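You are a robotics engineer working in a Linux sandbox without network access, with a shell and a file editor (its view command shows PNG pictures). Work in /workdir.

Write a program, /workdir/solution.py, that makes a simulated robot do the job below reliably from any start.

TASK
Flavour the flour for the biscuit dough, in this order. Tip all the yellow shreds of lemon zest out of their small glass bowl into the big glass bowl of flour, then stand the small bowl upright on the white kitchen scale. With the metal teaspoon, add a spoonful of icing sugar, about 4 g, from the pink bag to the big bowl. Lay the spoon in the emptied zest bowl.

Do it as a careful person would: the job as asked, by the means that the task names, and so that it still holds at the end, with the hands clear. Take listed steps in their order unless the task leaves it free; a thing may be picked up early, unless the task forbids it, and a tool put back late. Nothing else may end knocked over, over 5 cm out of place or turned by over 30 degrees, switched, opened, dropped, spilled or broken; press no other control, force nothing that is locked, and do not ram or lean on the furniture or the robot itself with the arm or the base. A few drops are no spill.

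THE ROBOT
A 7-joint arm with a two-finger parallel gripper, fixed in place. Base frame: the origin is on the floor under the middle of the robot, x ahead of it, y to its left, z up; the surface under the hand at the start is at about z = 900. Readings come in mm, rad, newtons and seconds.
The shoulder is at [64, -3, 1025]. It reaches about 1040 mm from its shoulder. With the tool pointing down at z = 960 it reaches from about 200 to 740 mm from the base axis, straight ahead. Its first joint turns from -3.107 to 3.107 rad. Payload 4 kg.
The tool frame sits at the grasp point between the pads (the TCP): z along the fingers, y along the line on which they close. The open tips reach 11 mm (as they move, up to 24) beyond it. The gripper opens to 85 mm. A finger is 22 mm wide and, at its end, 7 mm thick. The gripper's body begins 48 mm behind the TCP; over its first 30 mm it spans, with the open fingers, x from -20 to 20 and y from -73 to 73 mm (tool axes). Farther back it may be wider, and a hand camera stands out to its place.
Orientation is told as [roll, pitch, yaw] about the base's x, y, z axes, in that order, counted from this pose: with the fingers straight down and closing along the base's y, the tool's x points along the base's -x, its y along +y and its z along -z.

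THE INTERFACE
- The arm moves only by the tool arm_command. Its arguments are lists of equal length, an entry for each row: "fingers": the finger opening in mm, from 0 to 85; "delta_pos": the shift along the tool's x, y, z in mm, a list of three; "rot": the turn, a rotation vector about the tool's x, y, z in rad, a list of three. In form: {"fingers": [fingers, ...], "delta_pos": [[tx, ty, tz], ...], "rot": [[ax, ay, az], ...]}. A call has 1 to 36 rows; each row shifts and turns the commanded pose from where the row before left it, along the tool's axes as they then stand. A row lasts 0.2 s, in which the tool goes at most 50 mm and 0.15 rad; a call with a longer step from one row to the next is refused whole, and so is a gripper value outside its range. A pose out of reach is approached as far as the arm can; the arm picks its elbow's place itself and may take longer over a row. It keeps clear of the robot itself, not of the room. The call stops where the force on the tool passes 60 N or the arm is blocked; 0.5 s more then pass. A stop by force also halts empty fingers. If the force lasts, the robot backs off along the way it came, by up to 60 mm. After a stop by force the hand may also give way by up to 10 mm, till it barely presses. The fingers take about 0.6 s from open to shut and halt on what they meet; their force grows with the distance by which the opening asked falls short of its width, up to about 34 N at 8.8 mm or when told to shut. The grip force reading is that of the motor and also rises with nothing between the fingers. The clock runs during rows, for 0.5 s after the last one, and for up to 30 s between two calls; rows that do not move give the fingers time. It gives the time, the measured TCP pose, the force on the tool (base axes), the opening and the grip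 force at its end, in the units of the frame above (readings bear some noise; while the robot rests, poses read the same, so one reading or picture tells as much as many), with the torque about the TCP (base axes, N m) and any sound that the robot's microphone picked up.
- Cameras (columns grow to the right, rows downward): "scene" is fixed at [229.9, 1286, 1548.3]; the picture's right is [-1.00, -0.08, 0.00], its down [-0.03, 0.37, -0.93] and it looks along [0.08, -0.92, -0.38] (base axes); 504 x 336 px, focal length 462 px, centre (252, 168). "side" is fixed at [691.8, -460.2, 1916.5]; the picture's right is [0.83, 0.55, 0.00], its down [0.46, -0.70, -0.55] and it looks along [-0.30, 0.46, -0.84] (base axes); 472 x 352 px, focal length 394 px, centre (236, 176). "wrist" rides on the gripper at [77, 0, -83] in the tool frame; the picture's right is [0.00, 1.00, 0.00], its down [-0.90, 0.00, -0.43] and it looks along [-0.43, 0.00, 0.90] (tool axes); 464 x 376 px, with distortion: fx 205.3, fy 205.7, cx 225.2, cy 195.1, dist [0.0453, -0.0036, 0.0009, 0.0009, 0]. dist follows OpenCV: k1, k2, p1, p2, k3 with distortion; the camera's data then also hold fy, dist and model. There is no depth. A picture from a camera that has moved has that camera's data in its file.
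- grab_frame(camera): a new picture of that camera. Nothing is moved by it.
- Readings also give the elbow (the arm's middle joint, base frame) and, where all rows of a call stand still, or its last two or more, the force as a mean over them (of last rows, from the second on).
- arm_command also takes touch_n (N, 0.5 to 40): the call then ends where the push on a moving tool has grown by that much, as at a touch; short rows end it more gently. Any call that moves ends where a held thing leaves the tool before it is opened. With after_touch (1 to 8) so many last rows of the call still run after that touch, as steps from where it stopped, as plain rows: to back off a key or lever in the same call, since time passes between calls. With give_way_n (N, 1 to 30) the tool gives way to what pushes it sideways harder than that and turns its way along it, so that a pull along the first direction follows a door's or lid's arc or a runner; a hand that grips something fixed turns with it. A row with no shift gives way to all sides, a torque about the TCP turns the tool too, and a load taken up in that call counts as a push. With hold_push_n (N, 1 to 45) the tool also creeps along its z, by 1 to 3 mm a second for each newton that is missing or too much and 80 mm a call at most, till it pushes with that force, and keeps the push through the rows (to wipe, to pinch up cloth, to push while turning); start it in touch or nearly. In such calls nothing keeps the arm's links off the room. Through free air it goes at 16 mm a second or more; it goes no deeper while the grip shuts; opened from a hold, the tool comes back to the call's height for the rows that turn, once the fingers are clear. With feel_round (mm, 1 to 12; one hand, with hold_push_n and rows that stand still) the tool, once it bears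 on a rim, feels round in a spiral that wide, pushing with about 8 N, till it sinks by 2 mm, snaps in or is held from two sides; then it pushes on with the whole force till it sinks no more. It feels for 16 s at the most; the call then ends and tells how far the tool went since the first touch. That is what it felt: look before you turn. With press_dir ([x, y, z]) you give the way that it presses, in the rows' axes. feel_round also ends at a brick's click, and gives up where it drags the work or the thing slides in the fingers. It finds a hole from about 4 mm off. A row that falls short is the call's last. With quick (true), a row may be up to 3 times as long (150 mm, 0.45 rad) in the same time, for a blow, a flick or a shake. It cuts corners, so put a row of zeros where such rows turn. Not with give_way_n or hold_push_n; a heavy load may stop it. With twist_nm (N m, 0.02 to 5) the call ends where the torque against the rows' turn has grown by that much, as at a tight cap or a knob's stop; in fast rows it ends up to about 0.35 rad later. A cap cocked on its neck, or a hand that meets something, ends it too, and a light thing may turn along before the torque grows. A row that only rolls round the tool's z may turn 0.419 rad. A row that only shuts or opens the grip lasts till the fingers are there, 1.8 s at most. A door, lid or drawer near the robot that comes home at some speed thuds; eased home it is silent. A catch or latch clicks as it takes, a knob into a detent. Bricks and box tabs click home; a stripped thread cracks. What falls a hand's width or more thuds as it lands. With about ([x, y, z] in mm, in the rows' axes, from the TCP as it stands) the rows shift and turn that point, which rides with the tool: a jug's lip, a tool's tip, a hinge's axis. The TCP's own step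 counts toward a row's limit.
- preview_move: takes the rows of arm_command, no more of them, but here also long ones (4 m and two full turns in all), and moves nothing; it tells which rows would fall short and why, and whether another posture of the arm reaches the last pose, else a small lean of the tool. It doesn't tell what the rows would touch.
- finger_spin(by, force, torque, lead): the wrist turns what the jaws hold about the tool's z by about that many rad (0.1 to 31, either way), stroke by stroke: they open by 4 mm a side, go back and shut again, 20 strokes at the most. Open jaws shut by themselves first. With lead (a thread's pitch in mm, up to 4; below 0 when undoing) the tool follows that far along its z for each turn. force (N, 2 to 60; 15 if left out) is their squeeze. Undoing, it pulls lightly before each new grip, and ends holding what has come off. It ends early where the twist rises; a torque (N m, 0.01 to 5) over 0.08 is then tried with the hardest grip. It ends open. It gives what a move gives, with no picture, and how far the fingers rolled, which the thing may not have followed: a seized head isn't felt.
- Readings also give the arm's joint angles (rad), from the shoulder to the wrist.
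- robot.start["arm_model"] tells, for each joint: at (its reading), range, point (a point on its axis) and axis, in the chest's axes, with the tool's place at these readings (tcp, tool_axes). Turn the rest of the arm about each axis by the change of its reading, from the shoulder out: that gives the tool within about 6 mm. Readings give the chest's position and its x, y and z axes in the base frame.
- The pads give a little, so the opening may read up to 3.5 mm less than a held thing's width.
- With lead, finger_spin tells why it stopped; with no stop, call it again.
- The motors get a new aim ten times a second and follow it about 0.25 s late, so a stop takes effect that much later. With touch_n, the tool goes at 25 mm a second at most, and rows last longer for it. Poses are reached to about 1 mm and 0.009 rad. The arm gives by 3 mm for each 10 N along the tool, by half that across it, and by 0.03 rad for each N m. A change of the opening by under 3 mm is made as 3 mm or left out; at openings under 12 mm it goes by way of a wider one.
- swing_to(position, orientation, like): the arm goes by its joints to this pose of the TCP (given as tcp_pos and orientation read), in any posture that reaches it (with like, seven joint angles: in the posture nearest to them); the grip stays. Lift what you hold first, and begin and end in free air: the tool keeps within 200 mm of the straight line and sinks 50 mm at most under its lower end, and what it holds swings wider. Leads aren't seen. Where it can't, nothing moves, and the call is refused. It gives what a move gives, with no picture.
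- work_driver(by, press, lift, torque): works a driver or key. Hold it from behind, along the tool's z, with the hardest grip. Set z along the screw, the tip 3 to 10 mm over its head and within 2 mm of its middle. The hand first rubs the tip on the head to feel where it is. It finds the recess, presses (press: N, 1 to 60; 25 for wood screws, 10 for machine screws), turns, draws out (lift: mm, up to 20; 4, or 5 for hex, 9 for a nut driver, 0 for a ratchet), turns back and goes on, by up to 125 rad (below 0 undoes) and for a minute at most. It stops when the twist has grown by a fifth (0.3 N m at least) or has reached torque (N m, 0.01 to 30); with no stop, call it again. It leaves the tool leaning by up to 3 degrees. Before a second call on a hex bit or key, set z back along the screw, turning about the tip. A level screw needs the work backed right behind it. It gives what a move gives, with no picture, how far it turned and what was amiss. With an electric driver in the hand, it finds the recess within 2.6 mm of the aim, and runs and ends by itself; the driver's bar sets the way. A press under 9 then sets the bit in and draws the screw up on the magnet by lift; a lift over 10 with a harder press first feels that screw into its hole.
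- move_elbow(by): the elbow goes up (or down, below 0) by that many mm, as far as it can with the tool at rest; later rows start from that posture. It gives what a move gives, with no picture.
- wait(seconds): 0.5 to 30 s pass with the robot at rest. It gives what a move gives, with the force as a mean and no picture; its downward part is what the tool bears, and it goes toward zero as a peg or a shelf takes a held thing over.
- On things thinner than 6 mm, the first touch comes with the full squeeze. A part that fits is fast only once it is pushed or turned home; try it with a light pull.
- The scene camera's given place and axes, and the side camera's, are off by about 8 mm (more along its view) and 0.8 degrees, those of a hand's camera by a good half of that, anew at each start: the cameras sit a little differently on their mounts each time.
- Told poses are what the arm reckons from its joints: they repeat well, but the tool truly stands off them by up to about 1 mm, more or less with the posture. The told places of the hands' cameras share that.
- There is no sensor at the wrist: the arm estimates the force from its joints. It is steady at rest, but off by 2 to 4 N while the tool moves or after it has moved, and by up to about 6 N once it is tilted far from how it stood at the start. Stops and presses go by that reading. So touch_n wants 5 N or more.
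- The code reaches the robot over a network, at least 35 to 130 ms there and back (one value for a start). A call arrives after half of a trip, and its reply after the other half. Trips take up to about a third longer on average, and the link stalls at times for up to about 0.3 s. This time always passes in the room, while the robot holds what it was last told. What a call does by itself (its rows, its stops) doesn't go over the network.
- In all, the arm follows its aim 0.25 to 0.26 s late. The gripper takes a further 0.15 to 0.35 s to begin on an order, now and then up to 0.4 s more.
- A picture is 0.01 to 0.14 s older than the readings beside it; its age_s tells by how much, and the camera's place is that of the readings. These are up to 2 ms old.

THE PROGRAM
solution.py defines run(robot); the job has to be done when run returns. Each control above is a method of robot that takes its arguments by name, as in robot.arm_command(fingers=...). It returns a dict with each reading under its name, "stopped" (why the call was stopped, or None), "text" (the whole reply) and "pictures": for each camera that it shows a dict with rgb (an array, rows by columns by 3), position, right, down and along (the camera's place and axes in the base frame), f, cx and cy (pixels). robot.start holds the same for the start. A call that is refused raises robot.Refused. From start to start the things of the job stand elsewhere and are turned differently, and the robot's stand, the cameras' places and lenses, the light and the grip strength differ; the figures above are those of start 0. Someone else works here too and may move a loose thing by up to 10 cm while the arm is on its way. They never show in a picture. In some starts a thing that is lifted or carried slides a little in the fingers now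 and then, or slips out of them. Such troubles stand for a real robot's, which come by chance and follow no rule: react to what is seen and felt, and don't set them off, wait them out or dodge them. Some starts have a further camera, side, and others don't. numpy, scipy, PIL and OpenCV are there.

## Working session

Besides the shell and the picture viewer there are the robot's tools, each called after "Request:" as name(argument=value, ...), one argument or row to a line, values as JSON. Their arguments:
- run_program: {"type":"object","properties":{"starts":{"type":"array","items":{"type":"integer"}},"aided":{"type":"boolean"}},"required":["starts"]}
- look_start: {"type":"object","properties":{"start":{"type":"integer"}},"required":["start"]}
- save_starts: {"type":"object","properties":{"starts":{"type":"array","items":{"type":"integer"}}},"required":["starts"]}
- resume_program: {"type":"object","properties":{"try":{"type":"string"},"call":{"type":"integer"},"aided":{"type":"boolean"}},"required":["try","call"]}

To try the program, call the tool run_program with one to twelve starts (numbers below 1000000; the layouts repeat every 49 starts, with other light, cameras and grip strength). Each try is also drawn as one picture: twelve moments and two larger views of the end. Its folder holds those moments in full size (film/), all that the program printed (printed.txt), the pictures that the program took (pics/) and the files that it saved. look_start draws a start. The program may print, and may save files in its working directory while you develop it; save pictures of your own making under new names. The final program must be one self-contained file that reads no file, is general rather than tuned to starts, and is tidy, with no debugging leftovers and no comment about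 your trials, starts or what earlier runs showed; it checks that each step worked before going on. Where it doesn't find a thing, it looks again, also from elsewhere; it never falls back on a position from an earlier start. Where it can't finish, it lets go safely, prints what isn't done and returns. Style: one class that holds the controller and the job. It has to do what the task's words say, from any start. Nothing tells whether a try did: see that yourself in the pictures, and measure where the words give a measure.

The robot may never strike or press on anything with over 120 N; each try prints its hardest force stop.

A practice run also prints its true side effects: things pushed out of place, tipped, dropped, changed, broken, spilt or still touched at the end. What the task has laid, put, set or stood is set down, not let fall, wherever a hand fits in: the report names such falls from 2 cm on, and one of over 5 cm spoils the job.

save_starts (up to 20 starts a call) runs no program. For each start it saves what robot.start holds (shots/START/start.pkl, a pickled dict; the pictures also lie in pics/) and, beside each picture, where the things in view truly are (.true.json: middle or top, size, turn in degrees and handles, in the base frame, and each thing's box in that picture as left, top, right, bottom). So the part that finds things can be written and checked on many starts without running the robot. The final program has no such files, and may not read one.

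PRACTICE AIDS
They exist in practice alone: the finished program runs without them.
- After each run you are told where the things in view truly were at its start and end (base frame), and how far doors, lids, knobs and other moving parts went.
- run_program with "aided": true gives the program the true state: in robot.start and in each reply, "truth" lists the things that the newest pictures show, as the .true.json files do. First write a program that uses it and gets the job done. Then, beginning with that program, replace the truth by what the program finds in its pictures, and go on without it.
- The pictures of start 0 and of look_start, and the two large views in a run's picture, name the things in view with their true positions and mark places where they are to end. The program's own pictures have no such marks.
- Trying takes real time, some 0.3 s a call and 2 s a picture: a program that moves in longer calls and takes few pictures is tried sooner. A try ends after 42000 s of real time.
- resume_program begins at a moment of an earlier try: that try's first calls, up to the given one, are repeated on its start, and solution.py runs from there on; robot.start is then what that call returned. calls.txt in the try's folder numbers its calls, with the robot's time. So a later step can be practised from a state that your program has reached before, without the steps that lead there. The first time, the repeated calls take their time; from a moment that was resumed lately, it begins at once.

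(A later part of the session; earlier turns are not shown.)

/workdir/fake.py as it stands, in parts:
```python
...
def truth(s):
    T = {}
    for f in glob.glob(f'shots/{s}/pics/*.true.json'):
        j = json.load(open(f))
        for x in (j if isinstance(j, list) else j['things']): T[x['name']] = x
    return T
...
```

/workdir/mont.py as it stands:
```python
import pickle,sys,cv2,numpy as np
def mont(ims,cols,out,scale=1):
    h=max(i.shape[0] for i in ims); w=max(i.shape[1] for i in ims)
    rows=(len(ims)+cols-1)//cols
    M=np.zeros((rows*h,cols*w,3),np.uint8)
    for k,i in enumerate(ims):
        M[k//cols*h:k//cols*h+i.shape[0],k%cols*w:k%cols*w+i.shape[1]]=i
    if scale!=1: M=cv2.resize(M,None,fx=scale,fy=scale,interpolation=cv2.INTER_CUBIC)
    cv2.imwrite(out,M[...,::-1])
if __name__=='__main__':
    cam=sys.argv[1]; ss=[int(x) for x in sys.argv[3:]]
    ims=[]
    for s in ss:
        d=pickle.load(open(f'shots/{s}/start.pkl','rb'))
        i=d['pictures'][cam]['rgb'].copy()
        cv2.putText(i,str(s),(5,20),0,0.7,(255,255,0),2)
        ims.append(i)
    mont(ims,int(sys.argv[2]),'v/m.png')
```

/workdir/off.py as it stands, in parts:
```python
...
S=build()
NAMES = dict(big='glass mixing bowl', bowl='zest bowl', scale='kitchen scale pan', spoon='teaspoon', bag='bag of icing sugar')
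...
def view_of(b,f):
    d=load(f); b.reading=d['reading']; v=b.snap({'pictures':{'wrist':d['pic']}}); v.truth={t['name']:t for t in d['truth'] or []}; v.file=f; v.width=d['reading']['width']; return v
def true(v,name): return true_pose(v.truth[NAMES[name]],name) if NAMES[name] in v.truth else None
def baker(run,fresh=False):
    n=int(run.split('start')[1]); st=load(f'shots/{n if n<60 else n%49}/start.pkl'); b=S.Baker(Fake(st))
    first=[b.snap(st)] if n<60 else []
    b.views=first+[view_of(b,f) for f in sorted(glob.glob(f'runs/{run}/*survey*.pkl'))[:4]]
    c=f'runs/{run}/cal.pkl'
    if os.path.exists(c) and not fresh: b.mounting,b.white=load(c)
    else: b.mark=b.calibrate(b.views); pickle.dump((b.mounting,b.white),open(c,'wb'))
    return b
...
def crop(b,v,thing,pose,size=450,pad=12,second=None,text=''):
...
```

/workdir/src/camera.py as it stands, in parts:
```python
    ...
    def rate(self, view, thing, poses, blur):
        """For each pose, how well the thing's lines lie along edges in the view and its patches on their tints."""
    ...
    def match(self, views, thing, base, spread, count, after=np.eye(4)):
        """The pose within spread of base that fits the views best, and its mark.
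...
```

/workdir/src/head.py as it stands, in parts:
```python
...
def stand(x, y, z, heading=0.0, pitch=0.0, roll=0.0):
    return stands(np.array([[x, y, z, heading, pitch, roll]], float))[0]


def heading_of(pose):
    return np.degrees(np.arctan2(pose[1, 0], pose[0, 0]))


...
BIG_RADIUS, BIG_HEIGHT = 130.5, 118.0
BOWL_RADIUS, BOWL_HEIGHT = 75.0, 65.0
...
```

View /workdir/v/m1.png

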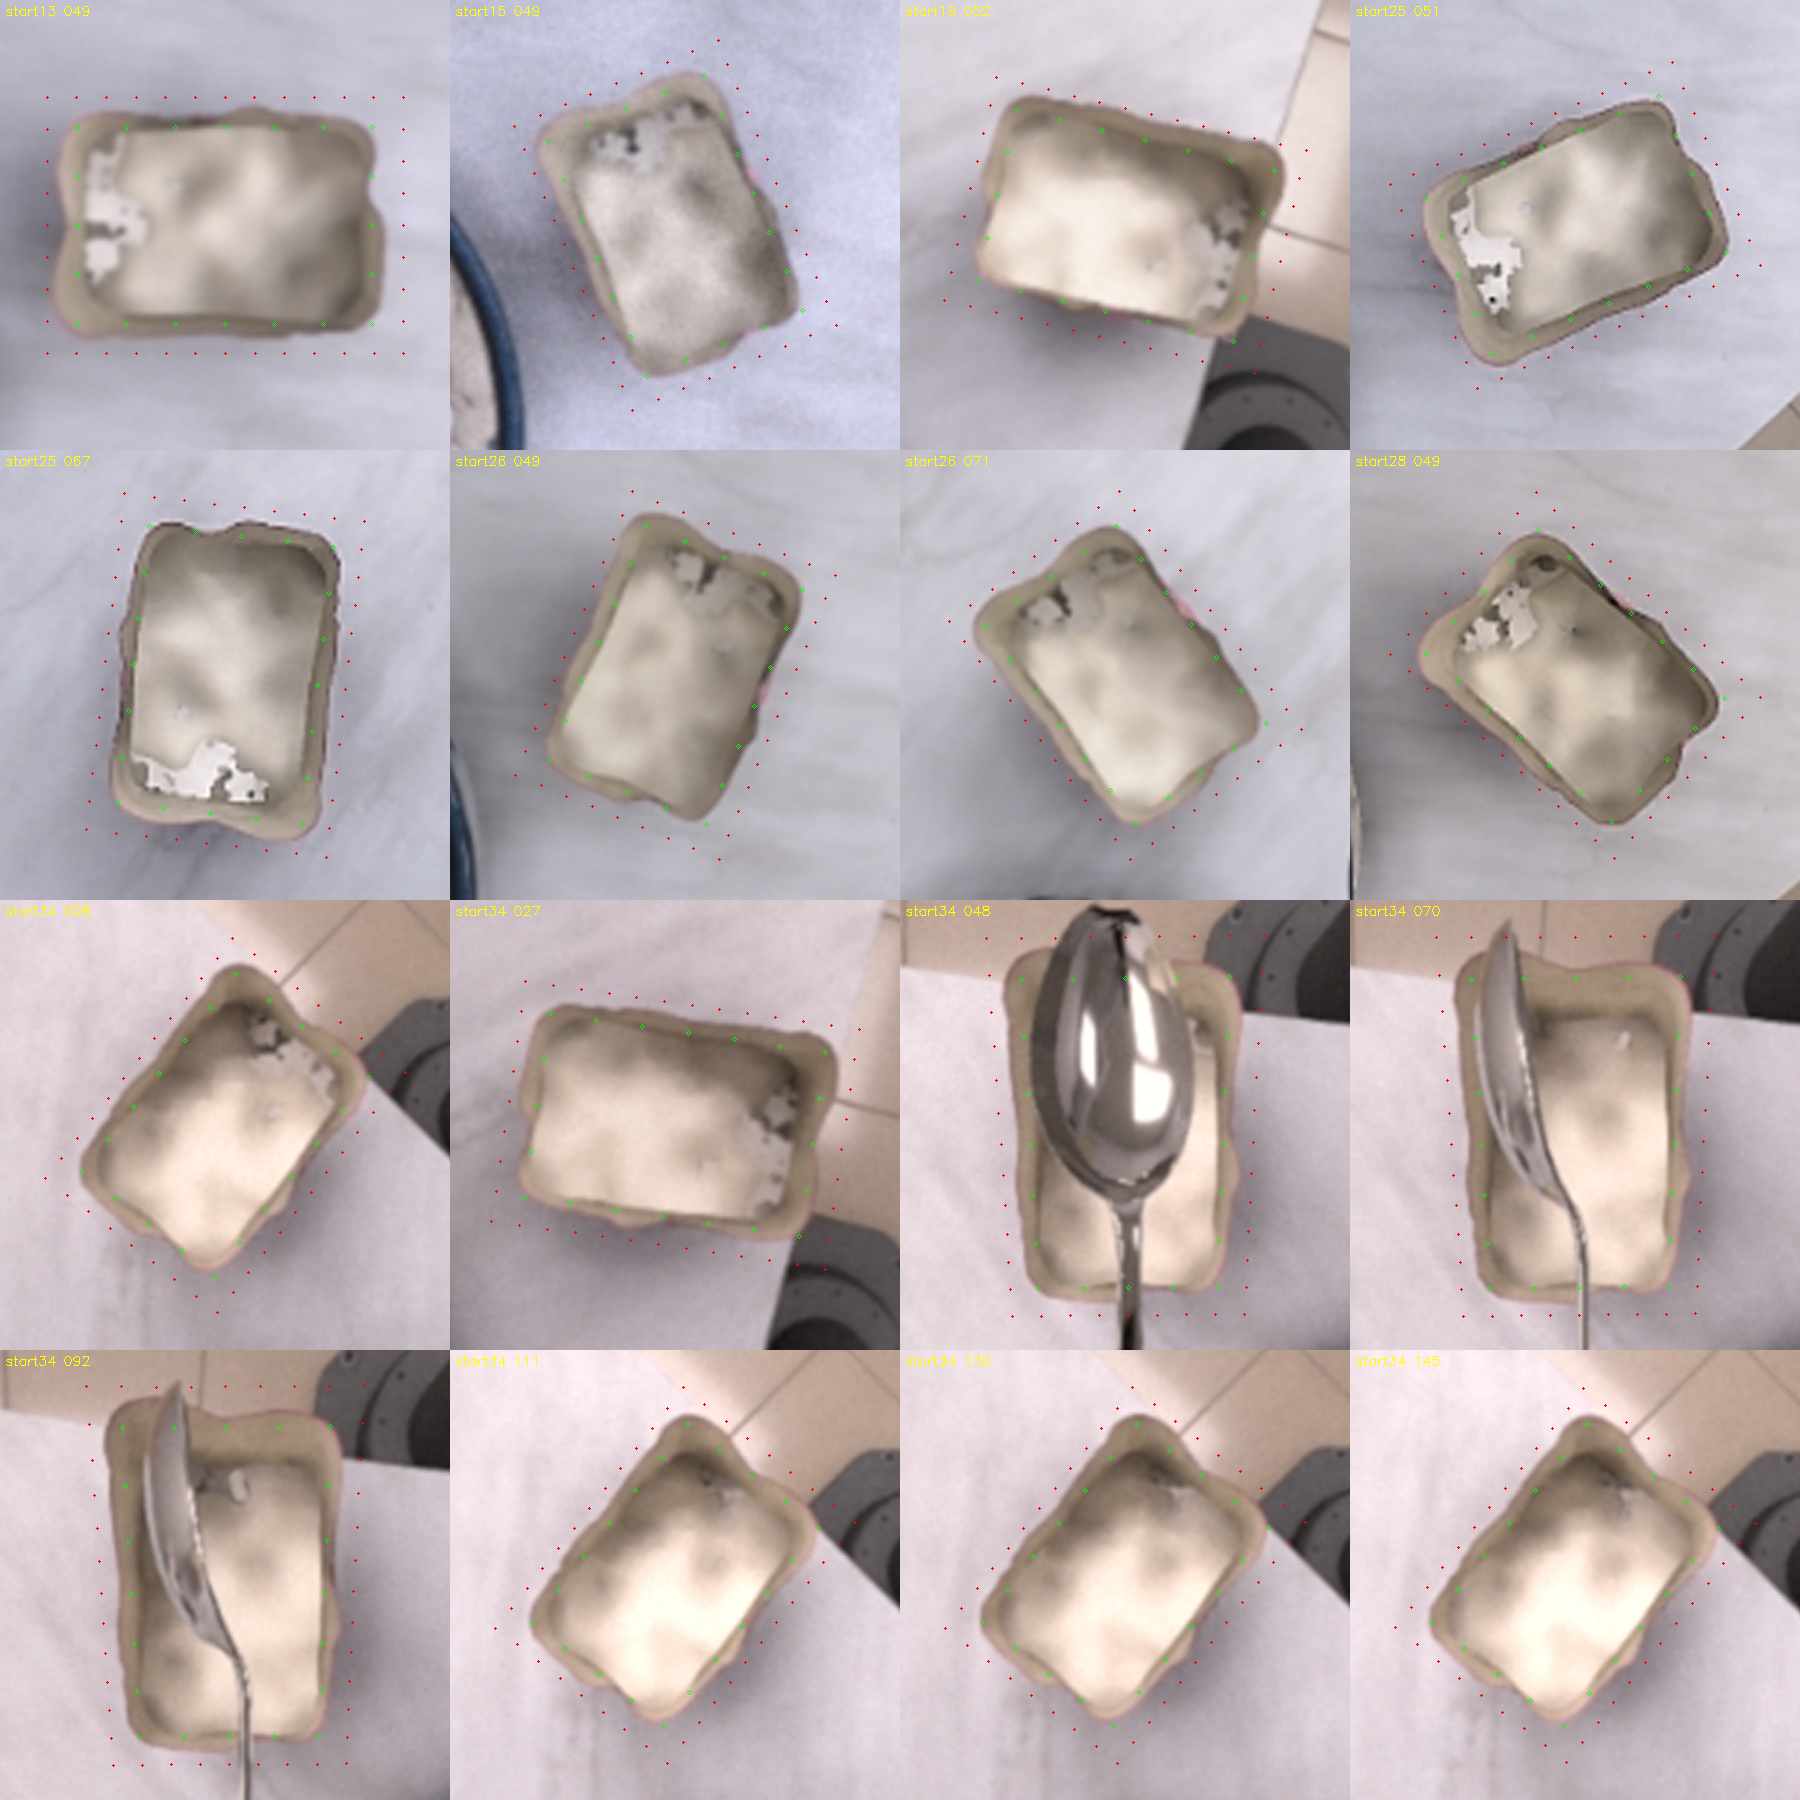

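View /workdir/v/m.png

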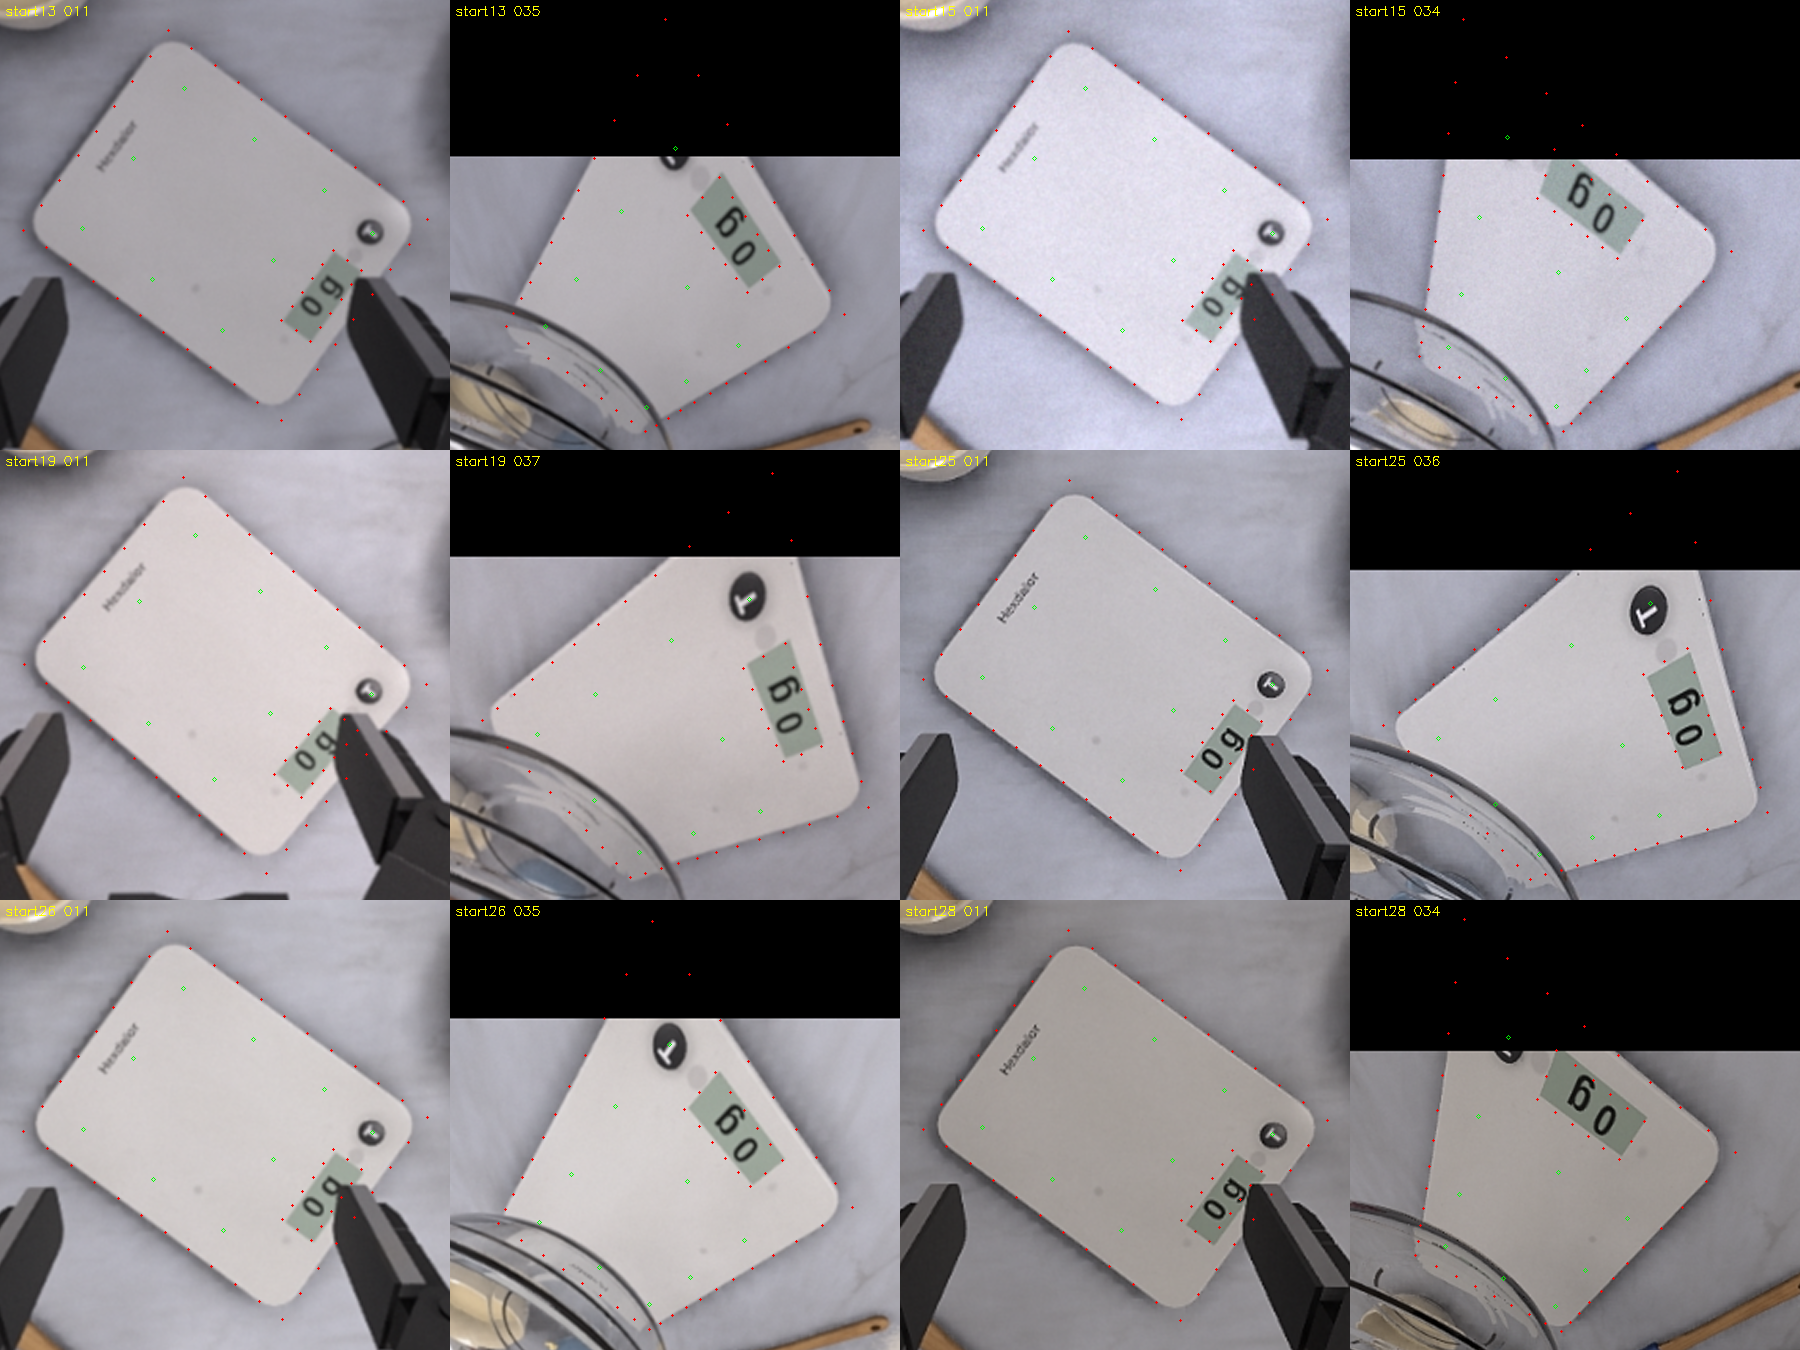

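```bash
cd /workdir && cat > src/shapes.py <<'E'

def ring(radius, height, count=36):
    angles = np.linspace(0, 2 * np.pi, count + 1)
    return np.c_[radius * np.cos(angles), radius * np.sin(angles), np.full(count + 1, height)]


def trace(corners, step):
    """Points about step apart along the line through the corners."""
    pieces = [np.linspace(a, b, max(1, round(np.linalg.norm(np.subtract(b, a)) / step)), endpoint=False)
              for a, b in zip(corners, corners[1:])]
    return np.vstack([*pieces, corners[-1]])


def oblong(middle, half_x, half_y, cut, step):
    """Points round a level rectangle with its corners cut."""
    half = [(half_x, half_y - cut, 0), (half_x - cut, half_y, 0), (cut - half_x, half_y, 0), (-half_x, half_y - cut, 0)]
    return trace([*half, *np.negative(half), half[0]], step) + middle


def both_sides(line):
    return [np.array(line, float), np.multiply(line, (1, -1, 1))]


def shape(lines, patches=(), turns=0, least=0.0):
    """A thing's lines, and its patches as (tint, weight, points).

    turns is how far its heading is open either way, least the mark from which it counts as seen.
    """
    joined = np.concatenate([np.arange(len(line)) > 0 for line in lines])[1:]
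    points = np.vstack([*lines, *(points for _, _, points in patches)])
    return SimpleNamespace(points=np.c_[points, np.ones(len(points))], joined=joined, patches=patches,
                           turns=turns, least=least)


# Logarithms of brightness, red over green and blue over green, against the counter's: their means and spreads.
TINTS = {"blue": ((-0.7, -0.5, 0.26), (0.6, 0.2, 0.15)), "zest": ((-0.08, 0.12, -0.42), (0.25, 0.06, 0.16)),
         "grey": ((-0.3, 0.02, -0.03), (1.0, 0.07, 0.09)), "counter": ((-0.05, 0.0, 0.0), (0.2, 0.04, 0.05)),
         "paper": ((-0.2, 0.08, -0.13), (0.35, 0.05, 0.07)), "pink": ((-0.35, 0.5, 0.2), (0.5, 0.2, 0.15)),
         "white": ((0.1, 0.03, -0.04), (0.15, 0.04, 0.04)), "black": ((-1.0, 0.0, 0.0), (0.5, 0.2, 0.2))}
HOLLOW = [(22.5, 0, 0), (21, 4.3, 0), (17, 8.2, 0), (10, 11.7, 0), (2, 13.7, 0), (-5, 14.2, 0), (-12, 13, 0),
          (-18, 9.5, 0), (-22.5, 4, 0)]
HANDLE = [(-27, 2, 2), (-40, 2, 3.5), (-60, 2.5, 1), (-85, 3.8, -5), (-105, 4, -8.5), (-116, 3.5, -8.5)]
SHAPES = {
    "big": shape([ring(BIG_RADIUS - 1, BIG_HEIGHT)],
                 [("blue", 0.8, ring(115, BIG_HEIGHT, 16)), ("blue", -0.3, ring(145, BIG_HEIGHT, 16))]),
    "bowl": shape([ring(73, BOWL_HEIGHT - 1), ring(65.5, 48)]),
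    "scale": shape([oblong((0, -18, 0), 85, 110, 9, 20), oblong((0, -102, 0), 29.5, 12, 1, 15)],
                   [("black", 0.1, ring(5, 0, 4) + (55, -104, 0)), ("white", 0.3, oblong((0, 0, 0), 70, 70, 30, 80))], 180),
    "bag": shape([oblong((0, 0, 143), 41.5, 28, 5, 8)],
                 [("paper", 0.4, oblong((0, 0, 143), 36, 22, 4, 16)), ("pink", 0.4, oblong((0, 0, 60), 40, 26, 8, 30)),
                  ("paper", -0.2, oblong((0, 0, 143), 49, 35, 6, 20))], 90),
    "spoon": shape([*both_sides(HOLLOW), *both_sides(trace(HANDLE, 9))],
                   [("grey", 0.2, trace([(15, 0, 0), (-110, 0, -8)], 25)),
                    ("counter", 0.3, oblong((-50, 0, -8), 80, 22, 14, 30))], 180),
}
FINGERS = shape([*both_sides(trace([(11, 49.5, 11), (11, 42.5, 11), (-11, 42.5, 11), (-11, 42.5, -26), (11, 42.5, -26),
                                    (11, 49.5, -26), (11, 49.5, 11)], 3))])

E
cat > t/ev.py <<'E'
import sys; sys.path.insert(0,'.')
from off import *
from multiprocessing import Pool
np.set_printoptions(suppress=True,linewidth=200)
name=sys.argv[1]; th=S.SHAPES[name]
def err(p,t):
    d=(np.linalg.inv(t)@p); h=S.heading_of(d)
    h=0 if not th.turns else (h+th.turns)%(2*th.turns)-th.turns
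    return np.r_[(d[:2,3] if th.turns else (p-t)[:2,3]),h]
def one(f):
    b=baker(f.split('/')[1]); v=view_of(b,f); t=true(v,name)
    if t is None: return f+' no truth',None
    base=S.stand(*(t[:3,3]+np.r_[np.random.default_rng(len(f)).uniform(-70,70,2),0]))
    t0=time.time(); p,m=b.match([v],th,base,(130,130,0,th.turns,0,0),30000 if th.turns else 4000)
    e=err(p,t); tl=v.truth[NAMES[name]].get('tilt',0)
    return '%-75s %s mark %.2f true %.2f tilt %d %.1fs %s'%(f[5:-4][:75],e.round(1),m,b.rate(v,th,t[None],1)[0],tl,time.time()-t0,'<<<<' if np.hypot(*e[:2])>5 or abs(e[2])>5 else ''),(crop(b,v,th,p,second=t,text='%.2f'%m) if np.hypot(*e[:2])>5 or abs(e[2])>5 else None)
fs=[f for pat in sys.argv[2:] for f in sorted(glob.glob('runs/'+pat+'.pkl'))]
cv2.setNumThreads(1)
with Pool(2) as P: R=P.map(one,fs)
for l,_ in R: print(l)
ims=[i for _,i in R if i is not None]
if ims: mont(ims[:16],4,'v/m.png')
E
export OMP_NUM_THREADS=1 OPENBLAS_NUM_THREADS=1; for n in big scale bowl; do python t/ev.py $n "020*/*=$n"; done
```

```text
020_start13/008_tip_zest.locate.look_from=big                               [ 2.6 -0.5  0. ] mark 1.33 true 1.22 tilt 0 0.1s 
020_start13/029_tip_zest.recheck=big                                        [-0.9 -3.6  0. ] mark 0.64 true 0.53 tilt 0 0.1s 
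020_start13/047_add_sugar.locate.look_from=big                              [2.3 1.6 0. ] mark 1.35 true 1.21 tilt 0 0.1s 
020_start13/080_add_sugar.recheck=big                                       [-0.5 -1.5  0. ] mark 0.83 true 0.73 tilt 0 0.1s 
020_start15/008_tip_zest.locate.look_from=big                               [ 1.2 -0.8  0. ] mark 1.31 true 1.27 tilt 0 0.1s 
020_start15/028_tip_zest.recheck=big                                        [6. 3. 0.] mark 0.57 true 0.42 tilt 0 0.1s <<<<
020_start15/047_add_sugar.locate.look_from=big                              [1.  0.1 0. ] mark 1.29 true 1.26 tilt 0 0.1s 
020_start15/078_add_sugar.recheck=big                                       [-0.4 -0.8  0. ] mark 0.74 true 0.76 tilt 0 0.1s 
020_start19/008_tip_zest.locate.look_from=big                               [ 3.1 -1.9  0. ] mark 1.32 true 1.08 tilt 0 0.1s 
020_start19/031_tip_zest.recheck=big                                        [3.7 3.1 0. ] mark 0.63 true 0.49 tilt 0 0.1s 
020_start19/050_add_sugar.locate.look_from=big                              [ 2.7 -0.5  0. ] mark 1.33 true 1.17 tilt 0 0.1s 
020_start19/083_add_sugar.recheck=big                                       [-1.  -2.1  0. ] mark 0.83 true 0.71 tilt 0 0.1s 
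020_start25/008_tip_zest.locate.look_from=big                               [1.5 1.1 0. ] mark 1.39 true 1.32 tilt 0 0.1s 
020_start25/031_tip_zest.recheck=big                                        [-0.8 -2.8  0. ] mark 0.56 true 0.49 tilt 0 0.1s 
020_start25/049_add_sugar.locate.look_from=big                              [-0.4  1.4  0. ] mark 1.41 true 1.36 tilt 0 0.1s 
020_start25/065_add_sugar.locate.look_from=big                              [1.2 1.4 0. ] mark 1.41 true 1.33 tilt 0 0.1s 
020_start25/098_add_sugar.recheck=big                                       [ 1.4 -1.   0. ] mark 0.75 true 0.65 tilt 0 0.1s 
020_start26/008_tip_zest.locate.look_from=big                               [1.5 0.6 0. ] mark 1.37 true 1.33 tilt 0 0.1s 
020_start26/029_tip_zest.recheck=big                                        [-2.2 -2.8  0. ] mark 0.82 true 0.73 tilt 0 0.1s 
020_start26/047_add_sugar.locate.look_from=big                              [0.3 0.7 0. ] mark 1.36 true 1.35 tilt 0 0.1s 
020_start26/069_add_sugar.locate.look_from=big                              [1.3 0.4 0. ] mark 1.37 true 1.33 tilt 0 0.1s 
020_start26/101_add_sugar.recheck=big                                       [0.1 1.1 0. ] mark 0.78 true 0.76 tilt 0 0.1s 
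020_start28/008_tip_zest.locate.look_from=big                               [-1.3  0.8  0. ] mark 1.34 true 1.28 tilt 0 0.1s 
020_start28/028_tip_zest.recheck=big                                        [1.2 6.5 0. ] mark 0.54 true 0.51 tilt 0 0.1s <<<<
020_start28/047_add_sugar.locate.look_from=big                              [-1.4  0.7  0. ] mark 1.34 true 1.27 tilt 0 0.1s 
020_start28/079_add_sugar.recheck=big                                       [-0.6  0.   0. ] mark 0.72 true 0.75 tilt 0 0.1s 
020_start13/011_tip_zest.locate.look_from=scale                             [-0.   1.2 -0.2] mark 0.88 true 0.85 tilt 0 0.2s 
020_start13/035_stand_bowl.recheck=scale                                    [ 2.4 -1.1 -0.8] mark 0.61 true 0.51 tilt 0 0.2s 
020_start15/011_tip_zest.locate.look_from=scale                             [-0.2 -0.1 -0.1] mark 0.82 true 0.82 tilt 0 0.2s 
020_start15/034_stand_bowl.recheck=scale                                    [ 0.9 -1.6 -0.5] mark 0.56 true 0.47 tilt 0 0.2s 
020_start19/011_tip_zest.locate.look_from=scale                             [ 1.1  1.7 -0.2] mark 0.81 true 0.74 tilt 0 0.2s 
020_start19/037_stand_bowl.recheck=scale                                    [ 2.7 -0.5 -0.7] mark 0.72 true 0.58 tilt 0 0.2s 
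020_start25/011_tip_zest.locate.look_from=scale                             [-1.1 -0.3 -0.3] mark 0.86 true 0.81 tilt 0 0.2s 
020_start25/036_stand_bowl.recheck=scale                                    [-1.5  0.8 -0.1] mark 0.76 true 0.65 tilt 0 0.2s 
020_start26/011_tip_zest.locate.look_from=scale                             [-0.1 -0.5 -0.4] mark 0.83 true 0.82 tilt 0 0.2s 
020_start26/035_stand_bowl.recheck=scale                                    [ 0.1 -0.3 -0.5] mark 0.77 true 0.76 tilt 0 0.2s 
020_start28/011_tip_zest.locate.look_from=scale                             [-0.4 -2.2  0.1] mark 0.86 true 0.79 tilt 0 0.2s 
020_start28/034_stand_bowl.recheck=scale                                    [ 0.1 -1.  -0.2] mark 0.61 true 0.57 tilt 0 0.2s 
020_start13/015_tip_zest.take_bowl.locate.look_from=bowl                    [ 3.5 -0.5  0. ] mark 0.70 true 0.69 tilt 0 0.1s 
020_start13/021_tip_zest.take_bowl.confirm.recheck=bowl                     [ 0.2 -1.6  0. ] mark 0.39 true 0.34 tilt 0 0.1s 
020_start13/024_tip_zest.take_bowl.confirm.recheck=bowl                     [-1.  -2.5  0. ] mark 0.22 true 0.13 tilt 0 0.1s 
020_start13/044_stand_bowl.locate.look_from=bowl                            [2.3 1.6 0. ] mark 0.59 true 0.52 tilt 0 0.1s 
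020_start13/149_lay_spoon.lay_spoon.confirm.recheck=bowl                    [-0.9 -1.1  0. ] mark 0.41 true 0.41 tilt 0 0.1s 
020_start13/160_lay_spoon.lay_spoon.locate.look_from=bowl                   [0.7 0.5 0. ] mark 0.55 true 0.54 tilt 0 0.1s 
020_start15/015_tip_zest.take_bowl.locate.look_from=bowl                    [ 2.5 -0.3  0. ] mark 0.69 true 0.64 tilt 0 0.1s 
020_start15/020_tip_zest.take_bowl.confirm.recheck=bowl                     [ 1.1 -1.9  0. ] mark 0.40 true 0.37 tilt 0 0.1s 
020_start15/023_tip_zest.take_bowl.confirm.recheck=bowl                     [-2.2 -2.2  0. ] mark 0.21 true 0.13 tilt 0 0.1s 
020_start15/044_stand_bowl.locate.look_from=bowl                            [-1.3  0.   0. ] mark 0.60 true 0.59 tilt 0 0.1s 
020_start15/144_lay_spoon.lay_spoon.confirm.recheck=bowl                    [-1.2 -2.   0. ] mark 0.41 true 0.41 tilt 0 0.1s 
020_start15/155_lay_spoon.lay_spoon.locate.look_from=bowl                   [-1.3 -0.1  0. ] mark 0.54 true 0.52 tilt 0 0.1s 
020_start19/015_tip_zest.take_bowl.locate.look_from=bowl                    [ 2.7 -1.8  0. ] mark 0.69 true 0.64 tilt 0 0.1s 
020_start19/023_tip_zest.take_bowl.confirm.recheck=bowl                     [ 0.1 -2.8  0. ] mark 0.36 true 0.34 tilt 0 0.1s 
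020_start19/026_tip_zest.take_bowl.confirm.recheck=bowl                     [-0.9 -5.9  0. ] mark 0.29 true 0.17 tilt 0 0.1s <<<<
020_start19/047_stand_bowl.locate.look_from=bowl                            [ 0.7 -0.7  0. ] mark 0.65 true 0.64 tilt 0 0.1s 
020_start19/152_lay_spoon.lay_spoon.confirm.recheck=bowl                    [ 0.8 -1.8  0. ] mark 0.47 true 0.40 tilt 0 0.1s 
020_start19/163_lay_spoon.lay_spoon.locate.look_from=bowl                   [ 0.5 -0.9  0. ] mark 0.60 true 0.56 tilt 0 0.1s 
020_start25/015_tip_zest.take_bowl.locate.look_from=bowl                    [2.9 1.3 0. ] mark 0.73 true 0.69 tilt 0 0.1s 
020_start25/023_tip_zest.take_bowl.confirm.recheck=bowl                     [ 0.5 -1.5  0. ] mark 0.40 true 0.37 tilt 0 0.1s 
020_start25/026_tip_zest.take_bowl.confirm.recheck=bowl                     [ 54.9 133.3   0. ] mark 0.29 true 0.17 tilt 0 0.1s <<<<
020_start25/046_stand_bowl.locate.look_from=bowl                            [-1.3 -0.5  0. ] mark 0.60 true 0.58 tilt 0 0.1s 
020_start25/170_lay_spoon.lay_spoon.confirm.recheck=bowl                    [ 1.6 -1.6  0. ] mark 0.47 true 0.45 tilt 0 0.1s 
020_start25/181_lay_spoon.lay_spoon.locate.look_from=bowl                   [-1.6 -1.8  0. ] mark 0.56 true 0.51 tilt 0 0.1s 
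020_start26/015_tip_zest.take_bowl.locate.look_from=bowl                    [1.1 1.  0. ] mark 0.70 true 0.68 tilt 0 0.1s 
020_start26/021_tip_zest.take_bowl.confirm.recheck=bowl                     [-0.8  0.3  0. ] mark 0.40 true 0.37 tilt 0 0.1s 
020_start26/024_tip_zest.take_bowl.confirm.recheck=bowl                     [-0.1 -5.6  0. ] mark 0.23 true 0.17 tilt 0 0.1s <<<<
020_start26/044_stand_bowl.locate.look_from=bowl                            [-0.2  0.2  0. ] mark 0.74 true 0.73 tilt 0 0.1s 
020_start28/015_tip_zest.take_bowl.locate.look_from=bowl                    [-1.   1.5  0. ] mark 0.73 true 0.73 tilt 0 0.1s 
020_start28/020_tip_zest.take_bowl.confirm.recheck=bowl                     [-0.8  3.2  0. ] mark 0.41 true 0.35 tilt 0 0.1s 
020_start28/023_tip_zest.take_bowl.confirm.recheck=bowl                     [-5.   0.1  0. ] mark 0.24 true 0.20 tilt 0 0.1s 
020_start28/044_stand_bowl.locate.look_from=bowl                            [-2.7  0.7  0. ] mark 0.61 true 0.58 tilt 0 0.1s 
020_start28/119_lay_spoon.lay_spoon.locate.look_from=bowl                   [-1.9  0.1  0. ] mark 0.58 true 0.56 tilt 0 0.1s 
020_start28/141_lay_spoon.lay_spoon.locate.look_from=bowl                   [-2.5  0.7  0. ] mark 0.58 true 0.57 tilt 0 0.1s 
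020_start28/161_lay_spoon.lay_spoon.confirm.recheck=bowl                    [-0.4  1.   0. ] mark 0.47 true 0.45 tilt 0 0.1s 
020_start28/172_lay_spoon.lay_spoon.locate.look_from=bowl                   [-1.1  0.3  0. ] mark 0.54 true 0.51 tilt 0 0.1s 
```

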